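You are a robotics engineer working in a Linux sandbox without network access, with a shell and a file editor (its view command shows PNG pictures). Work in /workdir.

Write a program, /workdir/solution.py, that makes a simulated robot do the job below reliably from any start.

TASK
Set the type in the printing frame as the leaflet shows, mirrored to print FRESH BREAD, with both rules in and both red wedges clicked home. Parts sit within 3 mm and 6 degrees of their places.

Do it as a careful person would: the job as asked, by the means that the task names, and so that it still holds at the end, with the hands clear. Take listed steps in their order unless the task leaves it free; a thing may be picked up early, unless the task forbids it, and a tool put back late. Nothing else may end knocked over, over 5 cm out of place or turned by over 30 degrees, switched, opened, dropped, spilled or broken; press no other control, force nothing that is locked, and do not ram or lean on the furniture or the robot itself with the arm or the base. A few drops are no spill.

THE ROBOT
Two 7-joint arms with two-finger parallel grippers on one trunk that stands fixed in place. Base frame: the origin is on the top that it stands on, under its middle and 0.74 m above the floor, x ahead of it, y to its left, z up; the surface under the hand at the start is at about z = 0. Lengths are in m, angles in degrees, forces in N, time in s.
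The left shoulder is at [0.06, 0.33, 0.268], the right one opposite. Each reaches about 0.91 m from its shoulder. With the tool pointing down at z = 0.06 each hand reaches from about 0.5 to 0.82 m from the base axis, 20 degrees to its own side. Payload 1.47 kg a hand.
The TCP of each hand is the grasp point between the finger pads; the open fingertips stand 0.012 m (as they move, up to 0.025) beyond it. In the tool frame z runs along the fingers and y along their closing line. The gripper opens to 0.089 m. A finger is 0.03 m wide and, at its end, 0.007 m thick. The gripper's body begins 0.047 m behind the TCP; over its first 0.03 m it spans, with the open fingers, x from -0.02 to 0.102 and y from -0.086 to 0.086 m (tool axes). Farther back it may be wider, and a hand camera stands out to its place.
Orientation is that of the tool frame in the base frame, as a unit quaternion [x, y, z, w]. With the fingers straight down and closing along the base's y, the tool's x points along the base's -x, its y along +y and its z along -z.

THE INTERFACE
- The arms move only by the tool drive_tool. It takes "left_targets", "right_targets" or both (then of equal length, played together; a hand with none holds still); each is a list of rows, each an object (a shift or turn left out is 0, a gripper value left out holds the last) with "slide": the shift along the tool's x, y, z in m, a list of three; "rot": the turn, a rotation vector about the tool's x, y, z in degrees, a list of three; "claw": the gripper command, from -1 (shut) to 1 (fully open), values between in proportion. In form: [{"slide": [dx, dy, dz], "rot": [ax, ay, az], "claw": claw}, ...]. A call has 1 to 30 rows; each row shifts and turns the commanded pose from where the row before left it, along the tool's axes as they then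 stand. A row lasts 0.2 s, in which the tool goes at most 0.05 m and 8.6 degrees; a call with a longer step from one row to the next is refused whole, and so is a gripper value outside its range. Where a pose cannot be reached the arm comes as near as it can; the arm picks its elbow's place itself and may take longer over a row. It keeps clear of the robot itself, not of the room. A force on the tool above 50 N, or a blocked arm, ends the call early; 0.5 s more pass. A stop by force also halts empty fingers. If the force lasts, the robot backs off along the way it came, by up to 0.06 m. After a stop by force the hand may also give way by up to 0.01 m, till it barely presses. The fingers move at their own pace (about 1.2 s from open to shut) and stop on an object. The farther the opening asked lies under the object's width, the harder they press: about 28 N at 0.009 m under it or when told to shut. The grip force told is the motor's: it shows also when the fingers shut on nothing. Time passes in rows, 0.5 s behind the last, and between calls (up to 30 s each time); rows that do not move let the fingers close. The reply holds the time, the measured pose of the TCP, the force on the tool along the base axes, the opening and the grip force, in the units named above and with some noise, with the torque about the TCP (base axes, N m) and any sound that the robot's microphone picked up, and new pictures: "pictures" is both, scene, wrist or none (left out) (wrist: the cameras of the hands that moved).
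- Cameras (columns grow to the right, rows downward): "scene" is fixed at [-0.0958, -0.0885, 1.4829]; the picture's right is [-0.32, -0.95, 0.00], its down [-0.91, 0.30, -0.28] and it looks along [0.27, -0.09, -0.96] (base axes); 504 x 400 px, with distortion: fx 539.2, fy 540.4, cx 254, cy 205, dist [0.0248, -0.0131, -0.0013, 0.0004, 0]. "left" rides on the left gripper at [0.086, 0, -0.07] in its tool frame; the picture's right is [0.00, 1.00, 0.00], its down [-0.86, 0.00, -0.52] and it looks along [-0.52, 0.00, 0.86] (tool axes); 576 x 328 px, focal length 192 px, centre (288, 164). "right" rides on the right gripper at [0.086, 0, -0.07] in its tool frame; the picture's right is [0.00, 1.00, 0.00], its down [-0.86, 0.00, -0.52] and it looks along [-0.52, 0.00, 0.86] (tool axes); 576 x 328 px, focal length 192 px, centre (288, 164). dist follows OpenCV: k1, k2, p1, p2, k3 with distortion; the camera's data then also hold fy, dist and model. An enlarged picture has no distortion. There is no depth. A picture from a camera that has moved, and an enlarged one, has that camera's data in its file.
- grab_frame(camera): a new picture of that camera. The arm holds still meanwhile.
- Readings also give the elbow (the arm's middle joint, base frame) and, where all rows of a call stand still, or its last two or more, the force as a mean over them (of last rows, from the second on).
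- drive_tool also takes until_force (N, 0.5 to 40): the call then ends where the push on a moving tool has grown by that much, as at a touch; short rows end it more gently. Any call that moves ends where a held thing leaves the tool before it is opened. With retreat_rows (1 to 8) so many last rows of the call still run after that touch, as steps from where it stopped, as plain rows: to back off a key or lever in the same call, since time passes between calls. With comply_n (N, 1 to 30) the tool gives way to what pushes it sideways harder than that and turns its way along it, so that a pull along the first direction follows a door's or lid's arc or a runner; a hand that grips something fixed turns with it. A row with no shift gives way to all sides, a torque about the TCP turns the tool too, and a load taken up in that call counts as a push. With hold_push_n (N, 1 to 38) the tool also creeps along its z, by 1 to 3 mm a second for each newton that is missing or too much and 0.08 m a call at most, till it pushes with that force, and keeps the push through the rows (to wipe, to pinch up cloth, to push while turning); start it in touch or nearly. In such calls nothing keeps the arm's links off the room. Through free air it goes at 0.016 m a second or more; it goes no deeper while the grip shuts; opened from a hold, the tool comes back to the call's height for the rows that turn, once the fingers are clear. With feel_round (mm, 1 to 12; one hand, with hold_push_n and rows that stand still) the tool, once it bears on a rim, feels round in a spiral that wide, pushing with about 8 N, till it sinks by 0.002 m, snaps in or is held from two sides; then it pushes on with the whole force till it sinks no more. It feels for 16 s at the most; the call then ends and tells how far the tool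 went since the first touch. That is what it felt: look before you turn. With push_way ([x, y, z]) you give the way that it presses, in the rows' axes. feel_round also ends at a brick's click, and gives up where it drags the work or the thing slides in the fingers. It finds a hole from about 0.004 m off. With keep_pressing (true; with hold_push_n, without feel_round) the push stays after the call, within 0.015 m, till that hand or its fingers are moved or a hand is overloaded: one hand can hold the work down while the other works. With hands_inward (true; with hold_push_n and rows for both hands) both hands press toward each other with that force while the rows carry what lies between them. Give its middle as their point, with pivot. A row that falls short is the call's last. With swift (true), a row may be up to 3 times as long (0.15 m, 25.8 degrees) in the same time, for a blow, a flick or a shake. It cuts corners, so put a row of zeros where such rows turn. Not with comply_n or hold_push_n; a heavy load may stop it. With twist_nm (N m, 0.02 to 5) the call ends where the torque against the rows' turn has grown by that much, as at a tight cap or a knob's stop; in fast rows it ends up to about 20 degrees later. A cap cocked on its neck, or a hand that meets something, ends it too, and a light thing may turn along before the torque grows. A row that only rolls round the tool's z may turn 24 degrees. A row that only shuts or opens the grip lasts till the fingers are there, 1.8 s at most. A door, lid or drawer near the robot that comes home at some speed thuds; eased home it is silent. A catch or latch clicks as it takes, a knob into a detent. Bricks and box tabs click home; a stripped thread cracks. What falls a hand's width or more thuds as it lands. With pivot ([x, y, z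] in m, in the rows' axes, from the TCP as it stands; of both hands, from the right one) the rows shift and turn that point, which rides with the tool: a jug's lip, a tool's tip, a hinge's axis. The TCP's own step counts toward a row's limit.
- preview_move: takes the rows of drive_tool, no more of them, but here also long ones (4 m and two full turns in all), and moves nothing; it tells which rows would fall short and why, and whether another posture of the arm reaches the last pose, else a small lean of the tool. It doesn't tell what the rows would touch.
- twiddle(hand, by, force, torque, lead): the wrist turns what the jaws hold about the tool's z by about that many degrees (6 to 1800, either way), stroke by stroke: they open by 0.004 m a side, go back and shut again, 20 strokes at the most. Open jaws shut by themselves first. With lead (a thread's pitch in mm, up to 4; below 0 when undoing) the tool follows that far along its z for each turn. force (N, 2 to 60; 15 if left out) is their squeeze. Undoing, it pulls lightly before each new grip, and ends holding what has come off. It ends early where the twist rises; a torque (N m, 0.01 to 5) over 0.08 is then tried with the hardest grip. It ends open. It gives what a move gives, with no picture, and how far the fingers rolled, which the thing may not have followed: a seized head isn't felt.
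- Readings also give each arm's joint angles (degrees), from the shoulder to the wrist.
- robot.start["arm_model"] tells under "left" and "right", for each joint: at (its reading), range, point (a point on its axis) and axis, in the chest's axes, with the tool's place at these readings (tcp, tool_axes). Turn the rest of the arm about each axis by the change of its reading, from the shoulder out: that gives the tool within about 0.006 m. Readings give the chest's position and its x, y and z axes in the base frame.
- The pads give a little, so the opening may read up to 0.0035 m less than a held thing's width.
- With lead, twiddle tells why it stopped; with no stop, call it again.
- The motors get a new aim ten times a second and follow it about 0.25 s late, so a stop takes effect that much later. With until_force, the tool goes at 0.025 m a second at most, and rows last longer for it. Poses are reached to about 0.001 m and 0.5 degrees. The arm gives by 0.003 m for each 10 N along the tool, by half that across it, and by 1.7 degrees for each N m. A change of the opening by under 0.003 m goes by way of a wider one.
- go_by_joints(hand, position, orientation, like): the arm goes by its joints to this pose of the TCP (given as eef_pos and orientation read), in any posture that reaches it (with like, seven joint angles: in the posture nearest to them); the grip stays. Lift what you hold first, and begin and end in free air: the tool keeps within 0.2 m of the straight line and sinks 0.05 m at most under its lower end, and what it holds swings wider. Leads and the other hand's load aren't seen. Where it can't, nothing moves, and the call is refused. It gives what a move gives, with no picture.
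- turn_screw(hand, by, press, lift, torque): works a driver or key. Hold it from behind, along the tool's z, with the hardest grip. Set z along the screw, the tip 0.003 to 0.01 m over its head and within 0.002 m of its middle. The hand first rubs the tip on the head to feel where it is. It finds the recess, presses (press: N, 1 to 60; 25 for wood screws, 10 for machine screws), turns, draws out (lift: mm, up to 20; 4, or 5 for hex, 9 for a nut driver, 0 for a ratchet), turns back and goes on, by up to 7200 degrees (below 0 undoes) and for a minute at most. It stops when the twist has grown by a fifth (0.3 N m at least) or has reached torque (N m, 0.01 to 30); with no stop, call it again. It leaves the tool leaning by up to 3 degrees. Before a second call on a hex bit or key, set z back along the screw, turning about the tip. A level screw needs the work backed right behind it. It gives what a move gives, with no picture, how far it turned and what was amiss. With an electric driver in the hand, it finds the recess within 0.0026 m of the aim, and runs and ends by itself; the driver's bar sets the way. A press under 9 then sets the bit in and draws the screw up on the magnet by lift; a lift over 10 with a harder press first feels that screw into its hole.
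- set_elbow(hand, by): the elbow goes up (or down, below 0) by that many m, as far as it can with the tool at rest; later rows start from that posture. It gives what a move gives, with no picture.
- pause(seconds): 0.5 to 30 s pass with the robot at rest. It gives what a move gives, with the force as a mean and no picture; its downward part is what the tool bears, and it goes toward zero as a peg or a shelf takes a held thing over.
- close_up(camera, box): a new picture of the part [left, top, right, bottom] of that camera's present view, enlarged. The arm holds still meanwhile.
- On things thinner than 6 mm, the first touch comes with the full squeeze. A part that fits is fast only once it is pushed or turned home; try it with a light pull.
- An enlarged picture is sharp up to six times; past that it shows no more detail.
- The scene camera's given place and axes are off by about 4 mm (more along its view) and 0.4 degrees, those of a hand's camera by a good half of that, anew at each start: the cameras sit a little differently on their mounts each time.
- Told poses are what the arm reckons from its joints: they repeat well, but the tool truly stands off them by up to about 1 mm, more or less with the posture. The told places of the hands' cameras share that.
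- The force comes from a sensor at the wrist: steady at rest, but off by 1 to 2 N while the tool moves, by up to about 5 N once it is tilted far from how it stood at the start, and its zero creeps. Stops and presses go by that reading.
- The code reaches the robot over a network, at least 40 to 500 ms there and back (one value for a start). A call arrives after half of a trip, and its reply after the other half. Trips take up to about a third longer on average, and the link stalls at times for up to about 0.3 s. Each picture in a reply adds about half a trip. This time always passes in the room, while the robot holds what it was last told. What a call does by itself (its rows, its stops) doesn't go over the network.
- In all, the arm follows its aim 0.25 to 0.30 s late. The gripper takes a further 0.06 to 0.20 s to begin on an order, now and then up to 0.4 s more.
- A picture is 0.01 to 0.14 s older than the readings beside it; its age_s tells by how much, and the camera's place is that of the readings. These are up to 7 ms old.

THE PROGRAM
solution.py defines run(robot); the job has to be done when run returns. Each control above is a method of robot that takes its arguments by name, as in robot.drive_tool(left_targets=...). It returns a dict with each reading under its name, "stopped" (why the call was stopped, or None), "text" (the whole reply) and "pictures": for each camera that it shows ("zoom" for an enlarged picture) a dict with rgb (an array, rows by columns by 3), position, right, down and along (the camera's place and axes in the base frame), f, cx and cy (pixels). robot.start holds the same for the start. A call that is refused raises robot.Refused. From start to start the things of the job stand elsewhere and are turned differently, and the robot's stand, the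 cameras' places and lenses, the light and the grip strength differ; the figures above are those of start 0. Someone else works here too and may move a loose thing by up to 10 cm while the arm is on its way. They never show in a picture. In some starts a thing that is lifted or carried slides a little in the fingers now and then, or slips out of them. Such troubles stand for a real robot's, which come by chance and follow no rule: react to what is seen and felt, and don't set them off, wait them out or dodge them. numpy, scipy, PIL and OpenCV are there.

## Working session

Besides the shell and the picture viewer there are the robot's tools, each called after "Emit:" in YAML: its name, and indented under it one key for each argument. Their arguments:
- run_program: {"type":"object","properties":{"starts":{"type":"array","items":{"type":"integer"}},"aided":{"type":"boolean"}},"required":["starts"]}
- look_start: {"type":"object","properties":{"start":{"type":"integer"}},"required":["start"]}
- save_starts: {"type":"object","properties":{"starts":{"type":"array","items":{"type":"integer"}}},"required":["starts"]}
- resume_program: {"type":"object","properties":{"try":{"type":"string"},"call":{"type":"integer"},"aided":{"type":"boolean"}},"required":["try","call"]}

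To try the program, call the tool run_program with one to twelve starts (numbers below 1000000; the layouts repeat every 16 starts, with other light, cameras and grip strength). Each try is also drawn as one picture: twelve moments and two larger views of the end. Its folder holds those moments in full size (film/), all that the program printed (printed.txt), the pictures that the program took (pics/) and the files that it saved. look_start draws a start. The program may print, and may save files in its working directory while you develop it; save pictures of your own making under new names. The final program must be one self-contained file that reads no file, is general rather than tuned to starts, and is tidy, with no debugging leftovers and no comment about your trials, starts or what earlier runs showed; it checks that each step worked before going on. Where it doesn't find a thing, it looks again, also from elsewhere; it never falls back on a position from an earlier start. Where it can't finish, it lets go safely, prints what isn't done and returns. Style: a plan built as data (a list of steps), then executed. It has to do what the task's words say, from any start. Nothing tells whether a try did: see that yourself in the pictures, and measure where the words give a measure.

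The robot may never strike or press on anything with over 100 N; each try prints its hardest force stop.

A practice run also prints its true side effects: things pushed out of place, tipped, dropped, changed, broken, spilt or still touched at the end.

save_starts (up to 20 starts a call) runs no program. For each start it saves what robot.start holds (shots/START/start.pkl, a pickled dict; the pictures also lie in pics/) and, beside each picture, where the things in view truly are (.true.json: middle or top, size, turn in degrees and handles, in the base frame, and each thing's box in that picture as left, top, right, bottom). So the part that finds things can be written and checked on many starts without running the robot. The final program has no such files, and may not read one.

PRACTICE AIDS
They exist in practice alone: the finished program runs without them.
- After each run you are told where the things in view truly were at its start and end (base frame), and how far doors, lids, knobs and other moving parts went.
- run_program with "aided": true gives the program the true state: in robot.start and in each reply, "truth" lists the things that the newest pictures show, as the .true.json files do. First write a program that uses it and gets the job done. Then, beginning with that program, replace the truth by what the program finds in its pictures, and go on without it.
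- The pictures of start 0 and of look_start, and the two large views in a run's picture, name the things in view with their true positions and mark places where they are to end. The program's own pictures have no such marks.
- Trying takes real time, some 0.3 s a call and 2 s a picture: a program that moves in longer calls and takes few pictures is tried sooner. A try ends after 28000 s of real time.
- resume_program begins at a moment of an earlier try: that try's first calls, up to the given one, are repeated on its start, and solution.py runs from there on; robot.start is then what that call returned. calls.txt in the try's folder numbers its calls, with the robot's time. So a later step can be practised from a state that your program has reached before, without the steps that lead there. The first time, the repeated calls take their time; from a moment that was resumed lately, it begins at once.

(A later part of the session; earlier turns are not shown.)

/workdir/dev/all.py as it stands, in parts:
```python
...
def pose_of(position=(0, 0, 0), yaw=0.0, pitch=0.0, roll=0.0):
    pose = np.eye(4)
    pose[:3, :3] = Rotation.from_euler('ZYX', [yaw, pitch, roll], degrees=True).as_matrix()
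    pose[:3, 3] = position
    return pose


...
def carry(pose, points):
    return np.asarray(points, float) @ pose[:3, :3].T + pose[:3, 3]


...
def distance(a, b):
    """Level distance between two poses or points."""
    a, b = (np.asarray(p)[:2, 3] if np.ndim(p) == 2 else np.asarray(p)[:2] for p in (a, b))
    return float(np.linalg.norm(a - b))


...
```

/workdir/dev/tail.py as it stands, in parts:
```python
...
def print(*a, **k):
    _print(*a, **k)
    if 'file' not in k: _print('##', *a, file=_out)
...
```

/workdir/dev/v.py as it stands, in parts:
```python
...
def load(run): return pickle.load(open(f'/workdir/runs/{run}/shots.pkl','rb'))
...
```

```bash
cd /workdir; cut -c1-520 runs/021_start111/log.txt | grep -v -e identify -e sight_ -e settle | sed -n '/the H in/,/the B in/p' | head -70
```

```text
> set_part (the H in the far row) t=319 cpu=23 sw [68, 19]
> find_parts (None) t=326 cpu=23 sw [15, 19]
    unreachable right [-54.75   0.36   0.32  -0.2 ] -> [-119.4     0.12    0.04  -10.45   -0.    -12.      0.  ]
> pick (Move(4.8 right Hold(kind='H', face='foot', turn=0, pitch=-12, slant=0, depth=0.007, slide=0.0) <0.0032 -0.4333 -0.0017 y50.2 t0.0> <0.2367 -0.0490 0.0080 y-89.9 t0.0>)) t=326 cpu=23 sw [15, 19]
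    drive 3 {} <-0.0067 -0.4458 0.0794 y50.4 t167.9> F [-0.1, -0.4, 0.3] w 0.0474  ["right hand out of reach, approached as far as the arm can: row 1 (row 1: the arm would meet the robot's body; short by 0.008 m and 0.0 degrees)"]
    drive 5 {} <-0.0072 -0.4460 0.0796 y50.3 t167.9> F [-0.5, -0.5, 0.2] w 0.0474  ["right hand out of reach, approached as far as the arm can: row 1 (row 1: the arm would meet the robot's body; short by 0.004 m and 0.0 degrees)"]
    drive 5 {} <-0.0072 -0.4460 0.0796 y50.3 t167.9> F [-0.5, -0.4, 0.3] w 0.0474  ["right hand out of reach, approached as far as the arm can: row 1 (row 1: the arm would meet the robot's body; short by 0.004 m and 0.0 degrees)"]
    drive 5 {} <-0.0072 -0.4460 0.0796 y50.3 t167.9> F [-0.4, -0.5, 0.3] w 0.0474  ["right hand out of reach, approached as far as the arm can: row 1 (row 1: the arm would meet the robot's body; short by 0.004 m and 0.0 degrees)"]
    drive 15 {'until_force': 6} <-0.0072 -0.4460 0.0796 y50.3 t167.9> F [-0.2, -0.4, 0.4] w 0.0474  
## Trouble with the H in the far row: the fingers missed the H.
> find_parts ([ 0.   -0.43 -0.  ]) t=343 cpu=23 sw [15, 24]
    unreachable right [-50.     0.36   0.32  -0.23] -> [-119.37    0.12    0.03  -10.47    0.    -12.     -0.  ]
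> pick (Move(7.6 right Hold(kind='H', face='foot', turn=0, pitch=-24, slant=0, depth=0.007, slide=0.0) <0.0033 -0.4333 -0.0022 y50.2 t0.0> <0.2300 -0.4200 0.0000 y45.0 t0.0>)) t=379 cpu=33 sw [15, 35]
    drive 7 {'until_force': 6} <-0.0014 -0.4422 0.0374 y50.2 t156.3> F [-0.2, -0.3, -0.2] w 0.0474  
> put_down (right, <0.2300 -0.4200 0.0000 y45.0 t0.0>) t=404 cpu=33 sw [15, 21]
    drive 15 {'until_force': 4} <0.2221 -0.4286 0.0418 y44.7 t156.2> F [0.1, -0.5, 0.6] w 0.0359 row 11 (right hand): TOUCH 
    straighten right [25.5, -68.1, -45.1, 133.0, -53.5, 92.7, 46.5] -> [-79.9, -38.0, 19.0, 137.6, 15.4, 64.4, -13.5] 3.1s None
> find_parts (None) t=424 cpu=33 sw [15, 19]
> pick (Move(1.7 right Hold(kind='H', face='foot', turn=0, pitch=0, slant=0, depth=0.007, slide=0.0) <0.2300 -0.4200 0.0000 y45.0 t0.0> <0.2367 -0.0490 0.0080 y-89.9 t0.0>)) t=424 cpu=33 sw [15, 19]
    drive 3 {} <0.2287 -0.4212 0.0799 y45.0 t179.9> F [0.3, 0.0, 0.3] w 0.0474  ["right hand out of reach, approached as far as the arm can: row 1 (row 1: the arm would meet the robot's body; short by 0.004 m and 0.0 degrees)"]
    drive 4 {} <0.2288 -0.4213 0.0801 y44.9 t180.0> F [0.3, 0.0, 0.2] w 0.0474  ["right hand out of reach, approached as far as the arm can: row 1 (row 1: the arm would meet the robot's body; short by 0.003 m and 0.0 degrees)"]
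    drive 4 {} <0.2288 -0.4212 0.0800 y44.9 t180.0> F [0.3, 0.1, 0.4] w 0.0474  ["right hand out of reach, approached as far as the arm can: row 1 (row 1: the arm would meet the robot's body; short by 0.004 m and 0.0 degrees)"]
    drive 4 {} <0.2288 -0.4212 0.0800 y44.9 t180.0> F [0.2, 0.0, 0.3] w 0.0474  ["right hand out of reach, approached as far as the arm can: row 1 (row 1: the arm would meet the robot's body; short by 0.004 m and 0.0 degrees)"]
    drive 14 {'until_force': 6} <0.2288 -0.4212 0.0800 y44.9 t180.0> F [0.4, -0.1, 0.1] w 0.0474  
## Trouble with the H in the far row: the fingers missed the H.
> find_parts ([ 0.23 -0.42  0.  ]) t=440 cpu=34 sw [15, 24]
> pick (Move(1.7 right Hold(kind='H', face='foot', turn=0, pitch=0, slant=0, depth=0.007, slide=0.0) <0.2293 -0.4203 0.0037 y45.0 t0.0> <0.2367 -0.0490 0.0080 y-89.9 t0.0>)) t=446 cpu=34 sw [15, 8]
    drive 3 {} <0.2279 -0.4212 0.0806 y45.0 t179.7> F [0.2, 0.3, 0.4] w 0.0466  ["right hand out of reach, approached as far as the arm can: row 1 (row 1: the arm would meet the robot's body; short by 0.005 m and 0.0 degrees)"]
    drive 4 {} <0.2280 -0.4213 0.0808 y45.2 t179.8> F [0.3, 0.4, 0.4] w 0.0466  ["right hand out of reach, approached as far as the arm can: row 1 (row 1: the arm would meet the robot's body; short by 0.004 m and 0.0 degrees)"]
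    drive 4 {} <0.2280 -0.4212 0.0808 y45.2 t179.7> F [0.2, 0.3, 0.5] w 0.0466  ["right hand out of reach, approached as far as the arm can: row 1 (row 1: the arm would meet the robot's body; short by 0.004 m and 0.0 degrees)"]
    drive 4 {} <0.2280 -0.4212 0.0808 y45.2 t179.7> F [0.0, 0.3, 0.3] w 0.0466  ["right hand out of reach, approached as far as the arm can: row 1 (row 1: the arm would meet the robot's body; short by 0.004 m and 0.0 degrees)"]
    drive 14 {'until_force': 6} <0.2280 -0.4212 0.0808 y45.2 t179.7> F [0.1, 0.4, 0.4] w 0.0466  
## Trouble with the H in the far row: the fingers missed the H.
> find_parts ([ 0.23 -0.42  0.  ]) t=466 cpu=35 sw [15, 24]
> pick (Move(1.7 right Hold(kind='H', face='foot', turn=0, pitch=0, slant=0, depth=0.007, slide=0.0) <0.2297 -0.4203 0.0036 y45.0 t0.0> <0.2367 -0.0490 0.0080 y-89.9 t0.0>)) t=472 cpu=35 sw [15, 7]
    drive 3 {} <0.2287 -0.4213 0.0817 y44.8 t179.7> F [-0.1, 0.0, 0.4] w 0.0466  ["right hand out of reach, approached as far as the arm can: row 1 (row 1: the arm would meet the robot's body; short by 0.006 m and 0.0 degrees)"]
    drive 5 {} <0.2288 -0.4217 0.0807 y44.8 t179.8> F [-0.1, 0.5, 0.4] w 0.0466  ["right hand out of reach, approached as far as the arm can: row 2 (row 2: the arm would meet the robot's body; short by 0.003 m and 0.0 degrees)"]
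    drive 4 {} <0.2288 -0.4217 0.0808 y44.8 t179.8> F [-0.1, 0.3, 0.3] w 0.0466  ["right hand out of reach, approached as far as the arm can: row 1 (row 1: the arm would meet the robot's body; short by 0.004 m and 0.0 degrees)"]
    drive 4 {} <0.2288 -0.4217 0.0808 y44.8 t179.8> F [0.0, 0.3, 0.2] w 0.0466  ["right hand out of reach, approached as far as the arm can: row 1 (row 1: the arm would meet the robot's body; short by 0.004 m and 0.0 degrees)"]
    drive 14 {'until_force': 6} <0.2288 -0.4217 0.0808 y44.8 t179.8> F [-0.3, 0.3, 0.2] w 0.0466  
## Trouble with the H in the far row: the fingers missed the H.
> find_parts ([ 0.23 -0.42  0.  ]) t=491 cpu=36 sw [15, 23]
> pick (Move(1.7 right Hold(kind='H', face='foot', turn=0, pitch=0, slant=0, depth=0.007, slide=0.0) <0.2296 -0.4203 0.0035 y45.0 t0.0> <0.2367 -0.0490 0.0080 y-89.9 t0.0>)) t=498 cpu=36 sw [15, 8]
    drive 3 {} <0.2286 -0.4206 0.0808 y45.0 t179.6> F [0.1, 0.0, 0.3] w 0.0474  ["right hand out of reach, approached as far as the arm can: row 1 (row 1: the arm would meet the robot's body; short by 0.005 m and 0.0 degrees)"]
    drive 4 {} <0.2287 -0.4207 0.0809 y45.0 t179.8> F [0.2, -0.1, 0.2] w 0.0474  ["right hand out of reach, approached as far as the arm can: row 1 (row 1: the arm would meet the robot's body; short by 0.003 m and 0.0 degrees)"]
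    drive 4 {} <0.2287 -0.4207 0.0809 y45.0 t179.7> F [0.1, 0.0, 0.3] w 0.0474  ["right hand out of reach, approached as far as the arm can: row 1 (row 1: the arm would meet the robot's body; short by 0.004 m and 0.0 degrees)"]
    drive 4 {} <0.2287 -0.4207 0.0809 y45.0 t179.7> F [0.0, 0.1, 0.3] w 0.0474  ["right hand out of reach, approached as far as the arm can: row 1 (row 1: the arm would meet the robot's body; short by 0.004 m and 0.0 degrees)"]
    drive 14 {'until_force': 6} <0.2287 -0.4207 0.0809 y45.0 t179.7> F [0.1, -0.1, 0.3] w 0.0474  
## Trouble with the H in the far row: the fingers missed the H.
> find_parts ([ 0.23 -0.42  0.  ]) t=517 cpu=37 sw [15, 22]
> pick (Move(1.7 right Hold(kind='H', face='foot', turn=0, pitch=0, slant=0, depth=0.007, slide=0.0) <0.2298 -0.4205 0.0035 y44.9 t0.0> <0.2367 -0.0490 0.0080 y-89.9 t0.0>)) t=524 cpu=38 sw [15, 7]
    drive 7 {'until_force': 6} <0.2284 -0.4219 0.0413 y45.3 t179.7> F [0.2, 0.1, 0.1] w 0.0477  
> insert (right, the H in the far row) t=542 cpu=38 sw [15, 53]
    drive 4 {'until_force': 6} <0.2374 -0.0428 0.0596 y-89.7 t179.4> F [0.0, 0.2, -0.1] w 0.0359  
    drive 10 {'until_force': 8} <0.2368 -0.0431 0.0473 y-89.7 t179.4> F [0.1, 0.0, -0.1] w 0.0359  
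    drive 4 {'until_force': 5} <0.2367 -0.0472 0.0476 y-89.7 t179.3> F [0.1, 0.1, -0.1] w 0.0359  
    drive 7 {'until_force': 4} <0.2365 -0.0472 0.0457 y-89.7 t179.4> F [0.1, 0.1, 0.5] w 0.0359 row 4 (right hand): TOUCH 
  < insert  -> Part(H <0.2368 -0.0492 0.0088 y-89.7 t0.3>)
    fit shows_seated H pic 179 [-0.46 -0.21  0.16] [-0.42  0.79 -0.26] sup 1.00
  < sits_well (right, the H in the far row) -> True
> set_part (the B in the near row) t=566 cpu=39 sw [15, 76]
```

View /workdir/runs/021_start109/film.png

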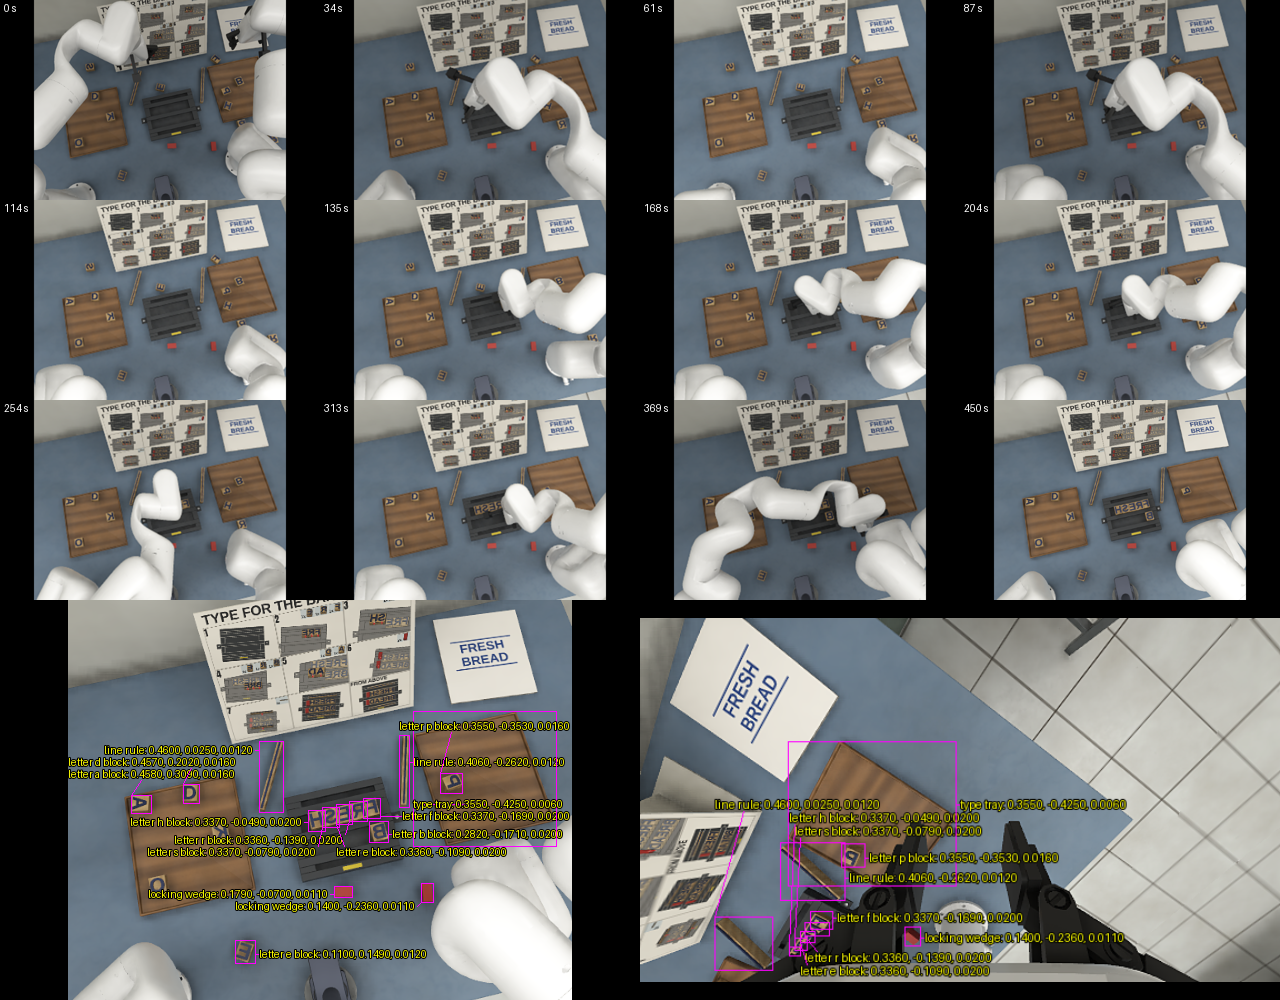

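```bash
cd /workdir; cut -c1-420 runs/021_start109/log.txt | grep -v -e identify -e sight_ -e settle | sed -n '90,130p'; tail -5 runs/021_start109/log.txt | cut -c1-400; python3 - <<'E'
import pickle
s=pickle.load(open('/workdir/shots/0/start.pkl','rb'))
import pprint; pprint.pprint(s['arm_model'],width=200)
E
```

```text
> pick (Move(1.6 left Hold(kind='R', face='foot', turn=180, pitch=0, slant=0, depth=0.007, slide=0.0) <0.2300 -0.2700 0.0000 y-90.0 t0.0> <0.2827 -0.1394 0.0080 y-89.8 t0.0>)) t=350 cpu=27 sw [18, 18]
    drive 4 {} <0.2306 -0.2693 0.0781 y90.2 t179.9> F [0.5, 0.6, 0.8] w 0.0467  ['left hand out of reach, approached as far as the arm can: row 2 (row 2: the arm would meet the other arm; short by 0.005 m and 0.0 degrees)']
    drive 7 {'until_force': 6} <0.2304 -0.2689 0.0368 y89.7 t179.9> F [0.3, 0.2, 0.4] w 0.0467  
    drive 4 {} <0.2302 -0.2685 0.0400 y89.7 t179.9> F [0.8, 0.3, 0.3] w 0.036  ['left hand out of reach, approached as far as the arm can: row 1 (row 1: the arm would meet the other arm; short by 0.006 m and 0.0 degrees)']
> insert (left, the R in the near row) t=370 cpu=27 sw [48, 18]
    unreachable left [-74.13   0.62   0.04 -16.2 ] -> [-64.59   0.52   0.08 -25.23   0.     0.    -0.  ]
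## Trouble with the R in the near row: the left hand finds no clear way.
    drive 5 {} <0.2302 -0.2686 0.0400 y89.7 t179.9> F [0.8, 0.2, 0.2] w 0.036  ['left hand out of reach, approached as far as the arm can: row 1 (row 1: the arm would meet the other arm; short by 0.007 m and 0.0 degrees)']
> put_down (left, <0.2300 -0.2700 0.0000 y90.0 t0.0>) t=373 cpu=29 sw [48, 18]
    unreachable left [-74.13   0.62   0.04 -16.2 ] -> [-74.2    0.62   0.08 164.2    0.     0.    -0.  ]
## Trouble with the R in the near row: the left hand finds no clear way.
    drive 5 {} <0.2303 -0.2686 0.0400 y89.7 t179.9> F [0.8, 0.3, 0.6] w 0.036  ['left hand out of reach, approached as far as the arm can: row 1 (row 1: the arm would meet the other arm; short by 0.007 m and 0.0 degrees)']
> put_down (left, <0.2300 -0.2700 0.0000 y90.0 t0.0>) t=378 cpu=31 sw [48, 18]
## Trouble with the R in the near row: the left hand finds no clear way.
    drive 5 {} <0.2302 -0.2686 0.0400 y89.7 t179.9> F [0.5, 0.3, 0.6] w 0.036  ['left hand out of reach, approached as far as the arm can: row 1 (row 1: the arm would meet the other arm; short by 0.007 m and 0.0 degrees)']
> put_down (left, <0.2300 -0.2700 0.0000 y90.0 t0.0>) t=383 cpu=34 sw [48, 18]
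## Trouble with the R in the near row: the left hand finds no clear way.
    drive 5 {} <0.2302 -0.2686 0.0400 y89.7 t179.9> F [0.7, 0.2, 0.6] w 0.036  ['left hand out of reach, approached as far as the arm can: row 1 (row 1: the arm would meet the other arm; short by 0.007 m and 0.0 degrees)']
> put_down (left, <0.2300 -0.2700 0.0000 y90.0 t0.0>) t=388 cpu=37 sw [48, 18]
## Trouble with the R in the near row: the left hand finds no clear way.
    drive 5 {} <0.2302 -0.2686 0.0400 y89.7 t179.9> F [0.5, 0.1, 0.6] w 0.036  ['left hand out of reach, approached as far as the arm can: row 1 (row 1: the arm would meet the other arm; short by 0.007 m and 0.0 degrees)']
> put_down (left, <0.2300 -0.2700 0.0000 y90.0 t0.0>) t=393 cpu=40 sw [48, 18]
## Trouble with the R in the near row: the left hand finds no clear way.
    drive 5 {} <0.2302 -0.2686 0.0400 y89.7 t179.9> F [0.4, 0.2, 0.5] w 0.036  ['left hand out of reach, approached as far as the arm can: row 1 (row 1: the arm would meet the other arm; short by 0.007 m and 0.0 degrees)']
> put_down (left, <0.2300 -0.2700 0.0000 y90.0 t0.0>) t=398 cpu=43 sw [48, 18]
## Trouble with the R in the near row: the left hand finds no clear way.
    drive 5 {} <0.2302 -0.2686 0.0400 y89.7 t179.9> F [0.7, 0.6, 0.4] w 0.036  ['left hand out of reach, approached as far as the arm can: row 1 (row 1: the arm would meet the other arm; short by 0.007 m and 0.0 degrees)']
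> put_down (left, <0.2300 -0.2700 0.0000 y90.0 t0.0>) t=404 cpu=46 sw [48, 18]
## Trouble with the R in the near row: the left hand finds no clear way.
    drive 5 {} <0.2302 -0.2686 0.0400 y89.7 t179.9> F [0.6, 0.5, 0.3] w 0.036  ['left hand out of reach, approached as far as the arm can: row 1 (row 1: the arm would meet the other arm; short by 0.007 m and 0.0 degrees)']
> put_down (left, <0.2300 -0.2700 0.0000 y90.0 t0.0>) t=409 cpu=48 sw [48, 18]
## Trouble with the R in the near row: the left hand finds no clear way.
    drive 5 {} <0.2302 -0.2686 0.0400 y89.7 t179.9> F [0.7, 0.4, 0.3] w 0.036  ['left hand out of reach, approached as far as the arm can: row 1 (row 1: the arm would meet the other arm; short by 0.007 m and 0.0 degrees)']
> put_down (left, <0.2300 -0.2700 0.0000 y90.0 t0.0>) t=414 cpu=51 sw [48, 18]
## Trouble with the R in the near row: the left hand finds no clear way.
    drive 5 {} <0.2303 -0.2686 0.0400 y89.7 t179.9> F [0.8, 0.3, 0.2] w 0.036  ['left hand out of reach, approached as far as the arm can: row 1 (row 1: the arm would meet the other arm; short by 0.007 m and 0.0 degrees)']
> put_down (left, <0.2300 -0.2700 0.0000 y90.0 t0.0>) t=419 cpu=54 sw [48, 18]
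## Trouble with the R in the near row: the left hand finds no clear way.
    drive 5 {} <0.2302 -0.2686 0.0400 y89.7 t179.9> F [0.5, 0.3, 0.4] w 0.036  ['left hand out of reach, approached as far as the arm can: row 1 (row 1: the arm would meet the other arm; short by 0.007 m and 0.0 degrees)']
> put_down (left, <0.2300 -0.2700 0.0000 y90.0 t0.0>) t=424 cpu=56 sw [48, 18]
## Trouble with the R in the near row: the left hand finds no clear way.
## Not done: set the R in the near row; set the E in the near row; set the A in the near row; set the D in the near row; set the wedge in the far row; set the wedge in the near row; set the rule in the far slot; set the rule in the near slot; check the whole frame; take the hands away.
    drive 5 {} <0.2302 -0.2686 0.0400 y89.7 t179.9> F [0.5, 0.2, 0.2] w 0.036  ['left hand out of reach, approached as far as the arm can: row 1 (row 1: the arm would meet the other arm; short by 0.007 m and 0.0 degrees)']
> put_down (left, <0.2300 -0.2700 0.0000 y90.0 t0.0>) t=434 cpu=62 sw [48, 18]
    unreachable left [-74.13   0.62   0.04 -16.2 ] -> [55.    0.36  0.32 -0.   -0.   15.    0.  ]
    HIGH CARRY 0.32 [-74.13   0.62   0.04 -16.2 ] -> [55.    0.36  0.32 -0.  ]
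{'left': {'at': [44.32, 5.42, 5.72, 98.94, -0.54, 75.71, -129.83],
          'axis': [[0.0, 0.0, -1.0], [0.6987, 0.7154, 0.0], [-0.0675, 0.0659, -0.9955], [0.7662, 0.6426, -0.0094], [-0.6208, 0.7439, 0.2475], [0.7677, 0.6408, -0.0004], [0.0007, -0.0003, 1.0]],
          'point': [[0.06, 0.33, 0.0], [0.06, 0.33, 0.0], [0.0798, 0.3107, 0.2917], [0.1133, 0.2706, 0.2868], [0.3388, 0.0016, 0.2771], [0.3388, 0.0016, 0.2771], [0.3875, -0.0567, 0.1801]],
          'range': [[-175.0, 175.0], [-116.0, 118.0], [-175.0, 175.0], [-3.0, 181.0], [-175.0, 175.0], [-95.0, 178.0], [-175.0, 175.0]],
          'slides': [False, False, False, False, False, False, False],
          'tcp': [0.3874, -0.0567, 0.0303],
          'tool_axes': [[-1.0, -0.0005, 0.0007], [-0.0005, 1.0, 0.0003], [-0.0007, 0.0003, -1.0]]},
 'right': {'at': [-79.53, -15.13, -7.93, 112.57, -2.05, 82.45, 93.22],
           'axis': [[0.0, 0.0, 1.0], [0.9833, 0.1818, 0.0], [-0.0474, 0.2567, 0.9653], [0.9981, 0.049, 0.036], [0.0534, -0.9898, -0.1318], [0.9986, 0.0538, 0.0005], [0.0005, 0.0004, -1.0]],
           'point': [[0.06, -0.33, 0.0], [0.06, -0.33, 0.0], [0.0461, -0.2548, 0.2829], [0.0481, -0.3055, 0.2965], [0.0641, -0.6548, 0.3281], [0.0641, -0.6548, 0.3281], [0.0682, -0.7307, 0.2311]],
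           'range': [[-175.0, 175.0], [-116.0, 118.0], [-175.0, 175.0], [-3.0, 181.0], [-175.0, 175.0], [-95.0, 178.0], [-175.0, 175.0]],
           'slides': [False, False, False, False, False, False, False],
           'tcp': [0.0683, -0.7306, 0.0813],
           'tool_axes': [[-1.0, 0.0025, -0.0005], [0.0025, 1.0, 0.0004], [0.0005, 0.0004, -1.0]]}}
```

```bash
cd /workdir/dev; cat > t31.py <<'E'
from d import *
import re,glob,sys
np.set_printoptions(precision=3,suppress=True,linewidth=200)
SH={'left':np.array([.06,.33]),'right':np.array([.06,-.33])}
rows=[]
def P(s):
    x,y,z,yaw,t=map(float,re.match(r'<(\S+) (\S+) (\S+) y(\S+) t(\S+)>',s).groups()); return pose_of((x,y,z),yaw)
for f in sorted(glob.glob('/workdir/runs/0[12][0-9]_*/log.txt')):
    L=open(f).read().split('\n'); cur=None
    for l in L:
        m=re.match(r"> pick \(Move\((\S+) (\w+) (Hold\(.*?\)) (<.*?>) (<.*?>)",l)
        if m:
            try: hold=eval(m[3])
            except Exception: cur=None; continue
            if hold.face!='foot': cur=None; continue
            side=m[2]; mv=(side,P(m[4])@hold.tool,P(m[5])@hold.closed,hold)
            cur=[f.split('/')[3],'pick',side,mv[1],hold,[]]; rows.append(cur)
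        elif cur and l.startswith(('> insert','> put_down')):
            cur=[f.split('/')[3],l[2:8],side,mv[2],hold,[]]; rows.append(cur)
        elif l.startswith('>'): cur=None
        elif cur and ('out of reach' in l or 'leant' in l):
            cur[5].append(re.findall(r"row \d+: ([^;]*);|(leant)",l)[:1])
out=[]
for run,what,side,tool,hold,bad in rows:
    w=carry(tool,(0,0,-0.25)); own=distance(w,SH[side]); oth=distance(w,SH['left' if side=='right' else 'right'])
    out.append((own,oth,run,what,side,tool[:2,3],hold.pitch,bad[:1]))
print(len(out))
for o in sorted(out,key=lambda o:o[0])[:60]: print('%.3f %.3f'%o[:2],*o[2:])
print()
for o in sorted(out,key=lambda o:o[1])[:25]: print('%.3f %.3f'%o[:2],*o[2:])
print()
for o in out:
    if o[-1] and o[0]>0.23 and o[1]>0.25: print('%.3f %.3f'%o[:2],*o[2:])
E
python3 t31.py
```

```text
332
0.172 0.709 016_start9 put_do right [ 0.23  -0.234] -30 []
0.176 0.814 021_start111 pick right [-0.001 -0.438] -12 [[("the arm would meet the robot's body", '')]]
0.177 0.760 021_start111 pick left [0.215 0.414] 0 []
0.178 0.512 021_start110 pick left [0.146 0.175] 0 []
0.179 0.797 021_start108 pick right [ 0.141 -0.432] -12 []
0.181 0.531 021_start108 pick left [0.158 0.239] -12 []
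0.184 0.726 017_start5 pick right [ 0.239 -0.374] 0 []
0.185 0.521 021_start106 pick left [0.169 0.18 ] 0 []
0.186 0.497 021_start108 pick left [0.137 0.161] 0 []
0.186 0.522 018_start18 pick right [ 0.17 -0.18] 0 []
0.186 0.724 021_start108 pick left [0.242 0.371] 0 []
0.188 0.840 017_start1 pick left [0.11  0.457] -12 []
0.191 0.770 021_start111 pick right [ 0.228 -0.421] 0 [[("the arm would meet the robot's body", '')]]
0.192 0.830 021_start107 pick right [ 0.159 -0.494] 0 []
0.192 0.770 021_start111 pick right [ 0.228 -0.421] 0 [[("the arm would meet the robot's body", '')]]
0.192 0.770 021_start111 pick right [ 0.229 -0.421] 0 [[("the arm would meet the robot's body", '')]]
0.192 0.770 021_start111 pick right [ 0.229 -0.421] 0 [[("the arm would meet the robot's body", '')]]
0.192 0.770 021_start111 pick right [ 0.229 -0.422] 0 []
0.192 0.835 021_start111 put_do right [ 0.222 -0.428] -24 []
0.195 0.593 017_start1 insert left [0.232 0.237] 0 []
0.197 0.844 017_start5 pick right [ 0.139 -0.51 ] 0 []
0.197 0.495 021_start107 pick right [ 0.114 -0.19 ] -12 []
0.198 0.606 017_start5 pick left [0.24  0.248] 0 []
0.200 0.692 017_start1 pick left [0.26  0.332] 0 []
0.200 0.604 017_start5 pick left [0.242 0.246] 0 []
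0.201 0.515 021_start111 insert right [ 0.182 -0.17 ] 0 []
0.204 0.735 021_start109 pick right [ 0.206 -0.377] -12 []
0.206 0.866 017_start5 pick right [ 0.044 -0.484] -12 []
0.207 0.805 017_start5 pick right [ 0.223 -0.458] 0 []
0.208 0.782 018_start18 pick right [ 0.239 -0.378] -12 []
0.209 0.459 017_start5 pick right [ 0.107 -0.127] 0 []
0.210 0.458 017_start5 pick right [ 0.108 -0.126] 0 []
0.210 0.494 018_start18 pick right [ 0.171 -0.204] -12 []
0.211 0.449 021_start106 pick right [ 0.098 -0.154] 12 []
0.211 0.450 017_start5 pick left [0.075 0.119] 0 []
0.212 0.562 017_start1 insert left [0.232 0.205] 0 []
0.214 0.873 021_start111 pick right [ 0.079 -0.543] 0 []
0.216 0.710 021_start106 pick left [0.182 0.306] -24 []
0.217 0.872 021_start109 pick right [ 0.111 -0.489] -12 []
0.219 0.565 021_start107 insert right [ 0.24  -0.206] 0 []
0.219 0.566 018_start18 insert right [ 0.241 -0.206] 0 []
0.221 0.499 018_start18 pick left [0.19  0.151] 0 []
0.222 0.821 017_start1 pick left [0.229 0.474] 0 []
0.224 0.437 017_start1 pick right [ 0.088 -0.206] -24 []
0.225 0.708 021_start109 pick right [ 0.285 -0.341] 0 []
0.226 0.783 021_start106 pick left [0.265 0.425] 0 []
0.227 0.491 017_start1 insert left [0.19  0.144] 0 []
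0.227 0.485 021_start111 insert right [ 0.182 -0.139] 0 []
0.227 0.485 021_start111 insert right [ 0.182 -0.139] 0 []
0.230 0.468 017_start1 pick right [ 0.071 -0.088] 24 []
0.230 0.860 021_start111 pick right [-0.004 -0.442] -24 []
0.230 0.447 021_start107 pick right [ 0.131 -0.111] 0 []
0.231 0.640 021_start107 insert right [ 0.283 -0.27 ] 0 []
0.231 0.449 018_start18 pick left [0.089 0.094] 12 []
0.232 0.725 016_start9 put_do right [ 0.29  -0.233] -30 []
0.232 0.641 018_start18 insert right [ 0.284 -0.271] 0 []
0.232 0.641 018_start18 insert right [ 0.284 -0.271] 0 []
0.232 0.641 018_start18 put_do right [ 0.284 -0.271] 0 []
0.234 0.531 017_start1 insert left [0.232 0.172] 0 []
0.235 0.642 021_start109 put_do right [ 0.235 -0.27 ] -12 []

0.623 0.180 021_start109 pick left [ 0.23  -0.269] 0 [[('the arm would meet the other arm', '')]]
0.608 0.243 018_start18 insert left [ 0.284 -0.183] -12 []
0.581 0.254 021_start107 insert left [ 0.283 -0.207] 0 []
0.607 0.255 021_start108 pick left [ 0.294 -0.23 ] 0 []
0.551 0.267 017_start1 pick left [ 0.278 -0.176] 0 []
0.555 0.270 018_start18 insert left [ 0.284 -0.178] 0 []
0.555 0.276 018_start18 pick right [0.289 0.175] 0 []
0.691 0.277 021_start111 pick right [0.335 0.304] 0 []
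0.473 0.279 017_start1 insert right [0.232 0.111] 0 []
0.426 0.280 021_start111 insert left [ 0.182 -0.078] 0 []
0.582 0.286 018_start18 pick left [ 0.293 -0.147] -12 []
0.472 0.287 021_start110 insert left [ 0.24  -0.106] 0 []
0.524 0.290 021_start107 insert left [ 0.283 -0.145] 0 []
0.525 0.290 018_start18 insert left [ 0.283 -0.145] 0 []
0.519 0.294 021_start109 insert left [ 0.283 -0.139] 0 [[('the arm would meet the other arm', '')]]
0.519 0.294 021_start109 put_do left [ 0.283 -0.139] 0 [[('the arm would meet the other arm', '')]]
0.519 0.294 021_start109 put_do left [ 0.283 -0.139] 0 [[('the arm would meet the other arm', '')]]
0.519 0.294 021_start109 put_do left [ 0.283 -0.139] 0 [[('the arm would meet the other arm', '')]]
0.519 0.294 021_start109 put_do left [ 0.283 -0.139] 0 [[('the arm would meet the other arm', '')]]
0.519 0.294 021_start109 put_do left [ 0.283 -0.139] 0 [[('the arm would meet the other arm', '')]]
0.519 0.294 021_start109 put_do left [ 0.283 -0.139] 0 [[('the arm would meet the other arm', '')]]
0.519 0.294 021_start109 put_do left [ 0.283 -0.139] 0 [[('the arm would meet the other arm', '')]]
0.519 0.294 021_start109 put_do left [ 0.283 -0.139] 0 [[('the arm would meet the other arm', '')]]
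0.519 0.294 021_start109 put_do left [ 0.283 -0.139] 0 [[('the arm would meet the other arm', '')]]
0.519 0.294 021_start109 put_do left [ 0.283 -0.139] 0 [[('the arm would meet the other arm', '')]]

0.519 0.294 021_start109 insert left [ 0.283 -0.139] 0 [[('the arm would meet the other arm', '')]]
0.519 0.294 021_start109 put_do left [ 0.283 -0.139] 0 [[('the arm would meet the other arm', '')]]
0.519 0.294 021_start109 put_do left [ 0.283 -0.139] 0 [[('the arm would meet the other arm', '')]]
0.519 0.294 021_start109 put_do left [ 0.283 -0.139] 0 [[('the arm would meet the other arm', '')]]
0.519 0.294 021_start109 put_do left [ 0.283 -0.139] 0 [[('the arm would meet the other arm', '')]]
0.519 0.294 021_start109 put_do left [ 0.283 -0.139] 0 [[('the arm would meet the other arm', '')]]
0.519 0.294 021_start109 put_do left [ 0.283 -0.139] 0 [[('the arm would meet the other arm', '')]]
0.519 0.294 021_start109 put_do left [ 0.283 -0.139] 0 [[('the arm would meet the other arm', '')]]
0.519 0.294 021_start109 put_do left [ 0.283 -0.139] 0 [[('the arm would meet the other arm', '')]]
0.519 0.294 021_start109 put_do left [ 0.283 -0.139] 0 [[('the arm would meet the other arm', '')]]
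0.519 0.294 021_start109 put_do left [ 0.283 -0.139] 0 [[('the arm would meet the other arm', '')]]
0.519 0.294 021_start109 put_do left [ 0.283 -0.139] 0 [[('the arm would meet the other arm', '')]]
0.519 0.294 021_start109 put_do left [ 0.283 -0.139] 0 [[('the arm would meet the other arm', '')]]
```

```bash
cd /workdir; grep -h "fallen wedge" runs/*/log.txt | cut -c1-250; echo; grep -H "fallen [A-Z]" runs/*/log.txt | cut -c1-280; cat dev/drop.py; cat dev/d.py
```

```text
    fallen wedge [148, 149, 150, 151] 0.958 left side <0.3188 -0.3007 0.0185 y-148.5 t0.8> | left side 0.958 t1, left side 0.941 t1, left side 0.940 t1, left side 0.931 t4, top 0.911 t2, top 0.911 t2, foot 0.908 t1
    fallen wedge [155, 156, 157, 158] 0.967 left side <0.3066 -0.1112 0.0199 y-95.6 t1.9> | left side 0.967 t2, left side 0.965 t5, left side 0.965 t1, left side 0.964 t5, top 0.957 t1, top 0.957 t1, foot 0.957 t7
    fallen wedge [138, 139, 140] 0.983 left side <0.4301 -0.3135 -0.0001 y65.6 t0.2> | left side 0.985 t1, left side 0.983 t0, left side 0.980 t4, left side 0.978 t1, top 0.954 t5, top 0.954 t5, foot 0.953 t9
    fallen wedge [149, 150, 151] 0.987 foot <0.3696 -0.3473 0.0033 y75.9 t0.4> | foot 0.988 t2, foot 0.988 t2, foot 0.987 t0, foot 0.987 t0, left side 0.978 t6, left side 0.975 t4, left side 0.974 t1
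    fallen wedge [127, 128, 129, 130] 0.989 foot <0.1410 0.1707 -0.0004 y38.4 t0.4> | foot 0.989 t0, foot 0.989 t0, left side 0.988 t1, foot 0.988 t1, foot 0.988 t1, left side 0.988 t1, left side 0.986 t1
    fallen wedge [190, 191, 192, 193] 0.983 foot <0.2504 -0.5113 0.0038 y134.9 t0.2> | foot 0.983 t1, foot 0.983 t1, foot 0.983 t0, foot 0.983 t0, left side 0.975 t3, left side 0.973 t0, left side 0.972 t1
    fallen wedge [213, 214, 215, 216] 0.990 left side <0.5022 0.1945 0.0015 y-172.4 t1.6> | left side 0.991 t4, left side 0.990 t4, left side 0.990 t2, foot 0.990 t1, foot 0.990 t1, foot 0.989 t2, foot 0.989 t2


# ---- harness: lets the load fall at random moments of a carry
import random
_RND = random.Random(None)
_DROPPED = {}
_go = Job.go
def _go2(self, arm, tool, tries=12):
    if arm.load and sum(_DROPPED.values()) < MAXDROPS and _DROPPED.get(arm.load.kind, 0) < PERKIND.get(arm.load.kind, 1) and _RND.random() < CHANCE.get(arm.load.kind, 0.6):
        poses = self.route(arm, tool, tries=tries)
        if poses:
            _DROPPED[arm.load.kind] = _DROPPED.get(arm.load.kind, 0) + 1
            n = max(1, int(round(len(poses) * _RND.uniform(0.3, 1.0))))
            rows = rows_along([arm.tool, *poses[:n]], 0.048)
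            rows[max(0, len(rows) - 2)]['claw'] = float(2 * (arm.opening + 0.008) / WIDEST - 1)
            arm.drive(rows); arm.drive([{}] * 2); arm.open_to(0)
            _p('DROP', arm.load.kind, _fmt(arm.tool), 'frame-local', carry(inverse(self.table.frame), arm.tool[:3, 3]) * 1000)
            self.check_load(arm)
    return _go(self, arm, tool, tries)
Job.go = _go2
MAXDROPS, PERKIND, CHANCE = 12, {'wedge': 2, 'rule': 2, 'R': 1}, {'wedge': 0.8, 'rule': 0.8}
from all import *
import pickle,glob,v
np.set_printoptions(precision=2, suppress=True, linewidth=220, legacy='1.25')
def dump(run): return pickle.load(open(f'/workdir/runs/{run}/dump.pkl','rb'))
def view_of(p):
    t=p['told']; w=View(dict(rgb=cv2.imdecode(p['jpg'],-1),position=t[:3,3],right=t[:3,0],down=t[:3,1],along=t[:3,2],f=p['f'],cx=p['centre'][0]+.5,cy=p['centre'][1]+.5),p['mount'],p['screens']); return w
def overlay(view,kind,pose,k=2,others=()):
    im=cv2.resize(view.rgb.astype(np.uint8),None,fx=k,fy=k,interpolation=cv2.INTER_CUBIC)
    if pose is not None:
        e=visible_edges(view,kind,pose,others)
        for q in (view.project(carry(pose,e.points))+.5)*k-.5: cv2.circle(im,tuple(np.round(q*16).astype(int)),20,(0,255,0),-1,cv2.LINE_AA,4)
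    return im
def show(run,nums,path='/tmp/a.png',cols=2,scale=0.6):
    D=dump(run); ims=[]
    for n in nums:
        f=[x for x in D['fits'] if x[2]==n]; w=view_of(D['pics'][n])
        ims.append(overlay(w,f[-1][1],f[-1][4]) if f else overlay(w,None,None))
    v.montage(ims,cols,path,scale,nums)
if __name__=='__main__':
    import sys; show(sys.argv[1],list(map(int,sys.argv[2].split(','))),cols=int(sys.argv[3]) if len(sys.argv)>3 else 2,scale=float(sys.argv[4]) if len(sys.argv)>4 else 0.6)
```

```bash
cd /workdir/dev; sed -n 110,300p p3_vision.py; python3 d.py 021_start111 213,214,215,216 2 0.8
```

```text
def inked(kind, points):
    columns = np.clip(np.round(points[..., 0] / 2e-4 + 450).astype(int), 0, 899)
    rows = np.clip(np.round(points[..., 1] / 2e-4 + 120).astype(int), 0, 239)
    return ink_map(kind)[rows, columns] > 0


def at_height(eye, points, z):
    """Where the rays from the eye through the points cross the height z."""
    return eye + (points - eye) * ((z - eye[2]) / (points[..., 2:] - eye[2]))


def behind_ink(kind, eye, points):
    """Whether the rays from the eye through these points meet the raised ink."""
    return np.any([inked(kind, at_height(eye, points, SIZES[kind][2] + z)) for z in np.linspace(0, RELIEF, 3)], 0)


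def shows_wood(kind, eye, points):
    """Whether the rays from the eye through these points end on the bare top of the body."""
    width, depth, height = SIZES[kind]
    on_top = (np.abs(at_height(eye, points, height)[..., :2]) < [width / 2, depth / 2]).all(-1)
    return on_top & ~behind_ink(kind, eye, points)


def silhouette(tips, eye, mix):
    """The outline of the convex body with these corners, as seen from the eye."""
    middle = tips.mean(0)
    ahead = unit(middle - eye)
    across = unit(np.cross(ahead, [0.3, 0.5, 0.1]))
    flat = (tips - eye) @ np.array([across, np.cross(ahead, across)]).T / ((tips - eye) @ ahead)[:, None]
    hull = tips[cv2.convexHull(flat.astype(np.float32), returnPoints=False)[:, 0]]
    points, ways = [], []
    for a, b in zip(hull, np.roll(hull, -1, 0)):
        count = min(40, int(np.linalg.norm(np.cross(b - a, ahead)) / 0.0015))
        points += [a + (b - a) * (i + 1) / (count + 1) for i in range(count)]
        ways += [unit(b - a)] * count
    points, ways = np.array(points), np.array(ways)
    outward = unit(np.cross(ways, points - eye))
    outward *= np.sign(((points - middle) * outward).sum(1))[:, None]
    return edges_of(points, ways, outward, mix)


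@lru_cache(None)
def body_corners(kind):
    width, depth, height = SIZES[kind]
    if kind == 'wedge':
        section = [(WEDGE_FOOT[0], 0), (width, WEDGE_FOOT[1]), (width, height - BEVEL), (width - 2 * BEVEL, height)]
    else:
        section = [(width, 0), (width, height)]
    return np.array([[sx * w / 2, sy * depth / 2, z] for w, z in section for sx in (-1, 1) for sy in (-1, 1)])


@lru_cache(None)
def ink_outline(kind):
    spacing, least = (0.003, 6) if kind == 'rule' else (0.0018, 1)
    return along_loops(ink_loops(kind), SIZES[kind][2], spacing, least)


def type_edges(kind, eye):
    """The border of the wood of a letter or rule, as seen from the eye."""
    points, ways, normals = ink_outline(kind)
    turned_away = ((eye - points) * normals).sum(1) < 0
    ink = edges_of(points + np.outer(turned_away, [0, 0, RELIEF]), ways, -normals, WOOD_MIX)
    body = silhouette(body_corners(kind), eye, WOOD_MIX)
    return (ink[shows_wood(kind, eye, ink.points - 0.0004 * ink.outward)
                & shows_wood(kind, eye, ink.points - 0.001 * ink.outward)]
            + body[~behind_ink(kind, eye, body.points) & ~behind_ink(kind, eye, body.points - 0.0007 * body.outward)])


def wedge_edges(kind, eye):
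    return silhouette(body_corners(kind), eye, RED_MIX)


@lru_cache(None)
def frame_outlines():
    width, depth, top = FRAME_SIZE
    pockets = [rectangle(*pocket)[::-1] for pocket in POCKETS.values()]
    return (edges_of(*along_loops(pockets, top, 0.003), GREY_MIX),
            edges_of(*along_loops([centred(width, depth)[::-1]], top - FRAME_BEVEL[1], 0.003), GREY_MIX),
            edges_of(*along_loops([rectangle(*FRAME_MARK)], top, 0.002), YELLOW_MIX))


def frame_edges(_, eye):
    """The rims of the pockets, the outer rim where the table shows beyond it, and the yellow mark."""
    rims, outer, mark = frame_outlines()
    rim_slope, outer_slope = (((eye - e.points) * e.outward).sum(1) / (eye[2] - FRAME_SIZE[2]) for e in (rims, outer))
    tops, walls = rims[rim_slope < 0.08], rims[rim_slope > 0.2]
    tops.points -= FRAME_BEVEL[0] * tops.outward
    walls.points[:, 2] -= FRAME_BEVEL[1]
    return tops + walls + outer[(outer_slope > 0.1) & (outer_slope < 1.3)] + mark


def visible_edges(view, kind, pose, others=()):
    model = {'wedge': wedge_edges, 'frame': frame_edges}.get(kind, type_edges)
    edges = model(kind, carry(inverse(pose), view.eye))
    return edges[view.sees(carry(pose, edges.points), others, 0.002 if kind == 'frame' else -0.0005)]


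def trace(view, edges, pose, reach):
    """Looks across each edge for its step: the pixels found, their normals and the steps' heights."""
    pixels = view.project(carry(pose, edges.points))
    ways = unit(view.project(carry(pose, edges.points + 1e-4 * edges.ways)) - pixels)
    beyond = view.project(carry(pose, edges.points + 1e-4 * edges.outward)) - pixels
    normals = ways[:, ::-1] * [1, -1]
    normals *= np.sign((normals * beyond).sum(1) + 1e-12)[:, None]
    size = view.pixel_size(pose[:3, 3])
    span = max(2.0, reach / size)
    across = np.arange(-np.ceil(span) - 2, np.ceil(span) + 2.1, 0.5)
    lengthwise = np.linspace(-1, 1, 5) * max(1.0, 0.0006 / size)
    grid = (pixels[:, None, None] + across[:, None, None] * normals[:, None, None]
            + lengthwise[:, None] * ways[:, None, None])
    colours = view.sample(view.rgb, grid.reshape(len(pixels), -1, 2)).reshape(*grid.shape[:3], 3).mean(2)
    profiles = cv2.GaussianBlur((colours * edges.mix[:, None]).sum(2), (7, 1), 1.0)
    falls, across = profiles[:, :-4] - profiles[:, 4:], across[2:-2]
    peaks = (falls[:, 1:-1] >= falls[:, :-2]) & (falls[:, 1:-1] >= falls[:, 2:])
    best = 1 + (peaks * falls[:, 1:-1] * np.exp(-0.5 * (across[1:-1] / span) ** 2)).argmax(1)
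    low, top, high = (falls[np.arange(len(best)), best + i] for i in (-1, 0, 1))
    fine = np.clip(0.5 * (high - low) / np.maximum(2 * top - low - high, 1e-6), -1, 1)
    return pixels + (across[best] + 0.5 * fine)[:, None] * normals, normals, top


def fit(view, kind, guess, freedom, reaches=(0.003, 0.002, 0.001, 0.0007), others=(), start=np.eye(4)):
    """Moves a model from its guess until its edges lie on the picture's.

    freedom tells how far the guess may be off: three shifts and three turns along its own axes.
    Returns the pose, and the share of its edges that the picture bears out, in their weaker direction.
    """
    spread = np.r_[freedom[:3], np.radians(freedom[3:]), 0.0001]
    state, support = np.r_[offset_of(start), 0.0], 0.0      # the last entry is how far edges seem to bleed
    for reach in reaches:
        pose = guess @ nudge(state)
        edges = visible_edges(view, kind, pose, others)
        if len(edges.points) < 16:
            return pose, 0.0
        found, normals, heights = trace(view, edges, pose, reach)
        size = view.pixel_size(pose[:3, 3])
        trust = np.clip(heights / max(8, 0.4 * np.median(heights)), 0, 1)

        def misses(s):
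            pixels = view.project(carry(guess @ nudge(s), edges.points))
            return ((pixels - found) * normals).sum(1) * size + s[6]

        for _ in range(4):
            miss = misses(state)
            slopes = np.column_stack([(misses(state + d) - miss) / 1e-6 for d in np.eye(7) * 1e-6])
            weights = trust / (1 + (miss / max(0.3 * reach, 0.4 * size)) ** 2) / max(0.0003, size) ** 2
            normal = slopes.T @ (slopes * weights[:, None]) + np.diag(spread ** -2)
            state = state - np.linalg.solve(normal, slopes.T @ (weights * miss) + state / spread ** 2)
        borne_out = (np.abs(misses(state)) < max(0.0005, 0.8 * size)) & (trust > 0.375)
        runs, upright = np.abs(edges.ways).argmax(1), np.abs(pose[2, :3]).argmax()
        support = min(borne_out[runs == axis].sum() / max(8, (runs == axis).sum()) for axis in {0, 1, 2} - {upright})
    return guess @ nudge(state), float(support)


def best_fit(view, kind, guess, freedom, shifts, pitches=(0,), **options):
    """Fits a part from starts that are shifted along its row and rocked, until one is convincing."""
    middle, best = pose_of((0, 0, 0.015)), (guess, -1.0)
    for pitch, x in product(pitches, shifts):
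        start = middle @ pose_of((x, 0, 0), pitch=pitch) @ inverse(middle)
        pose, support = fit(view, kind, guess, freedom, start=start, **options)
        if support > best[1] + 0.1:
            best = (pose, support)
        if best[1] > 0.88:
            break
    return best


def likeness(view, kind, pose):
    """How well the colours on top of a letter or rule agree with its ink, from -1 to 1."""
    width, depth, height = SIZES[kind]
    rgb, points = view.flatten(pose @ pose_of((0, 0, height)), (width / 2 - 0.001, depth / 2 - 0.001), 0.0005)
    seen = view.sees(points.reshape(-1, 3), margin=-0.0005)
    wood = shows_wood(kind, carry(inverse(pose), view.eye), carry(inverse(pose), points))
    wood = cv2.GaussianBlur(wood.astype(np.float32), (0, 0), 1.0).ravel()[seen]
    if seen.mean() < 0.6 or wood.std() < 0.05:
        return 0.0
    return float(np.nan_to_num(np.corrcoef(wood, (rgb[..., 0] - 0.7 * rgb[..., 2]).ravel()[seen])[0, 1]))


# ---------------------------------------------------------------- finding things

RESTING = (0.01, 0.01, 0.004, 4, 4, 10)
SHIFTS = (0, -0.004, 0.004, -0.008, 0.008, -0.012, 0.012)


@lru_cache(None)
def templates(step):
    """Small top views of every letter and of a stretch of rule, all the way round."""
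    side = int(0.05 / step) | 1
    ticks = (np.arange(4 * side) - (4 * side - 1) / 2) * step / 4
    plane = np.stack(np.broadcast_arrays(ticks[None], ticks[:, None], 0.0), -1)
```

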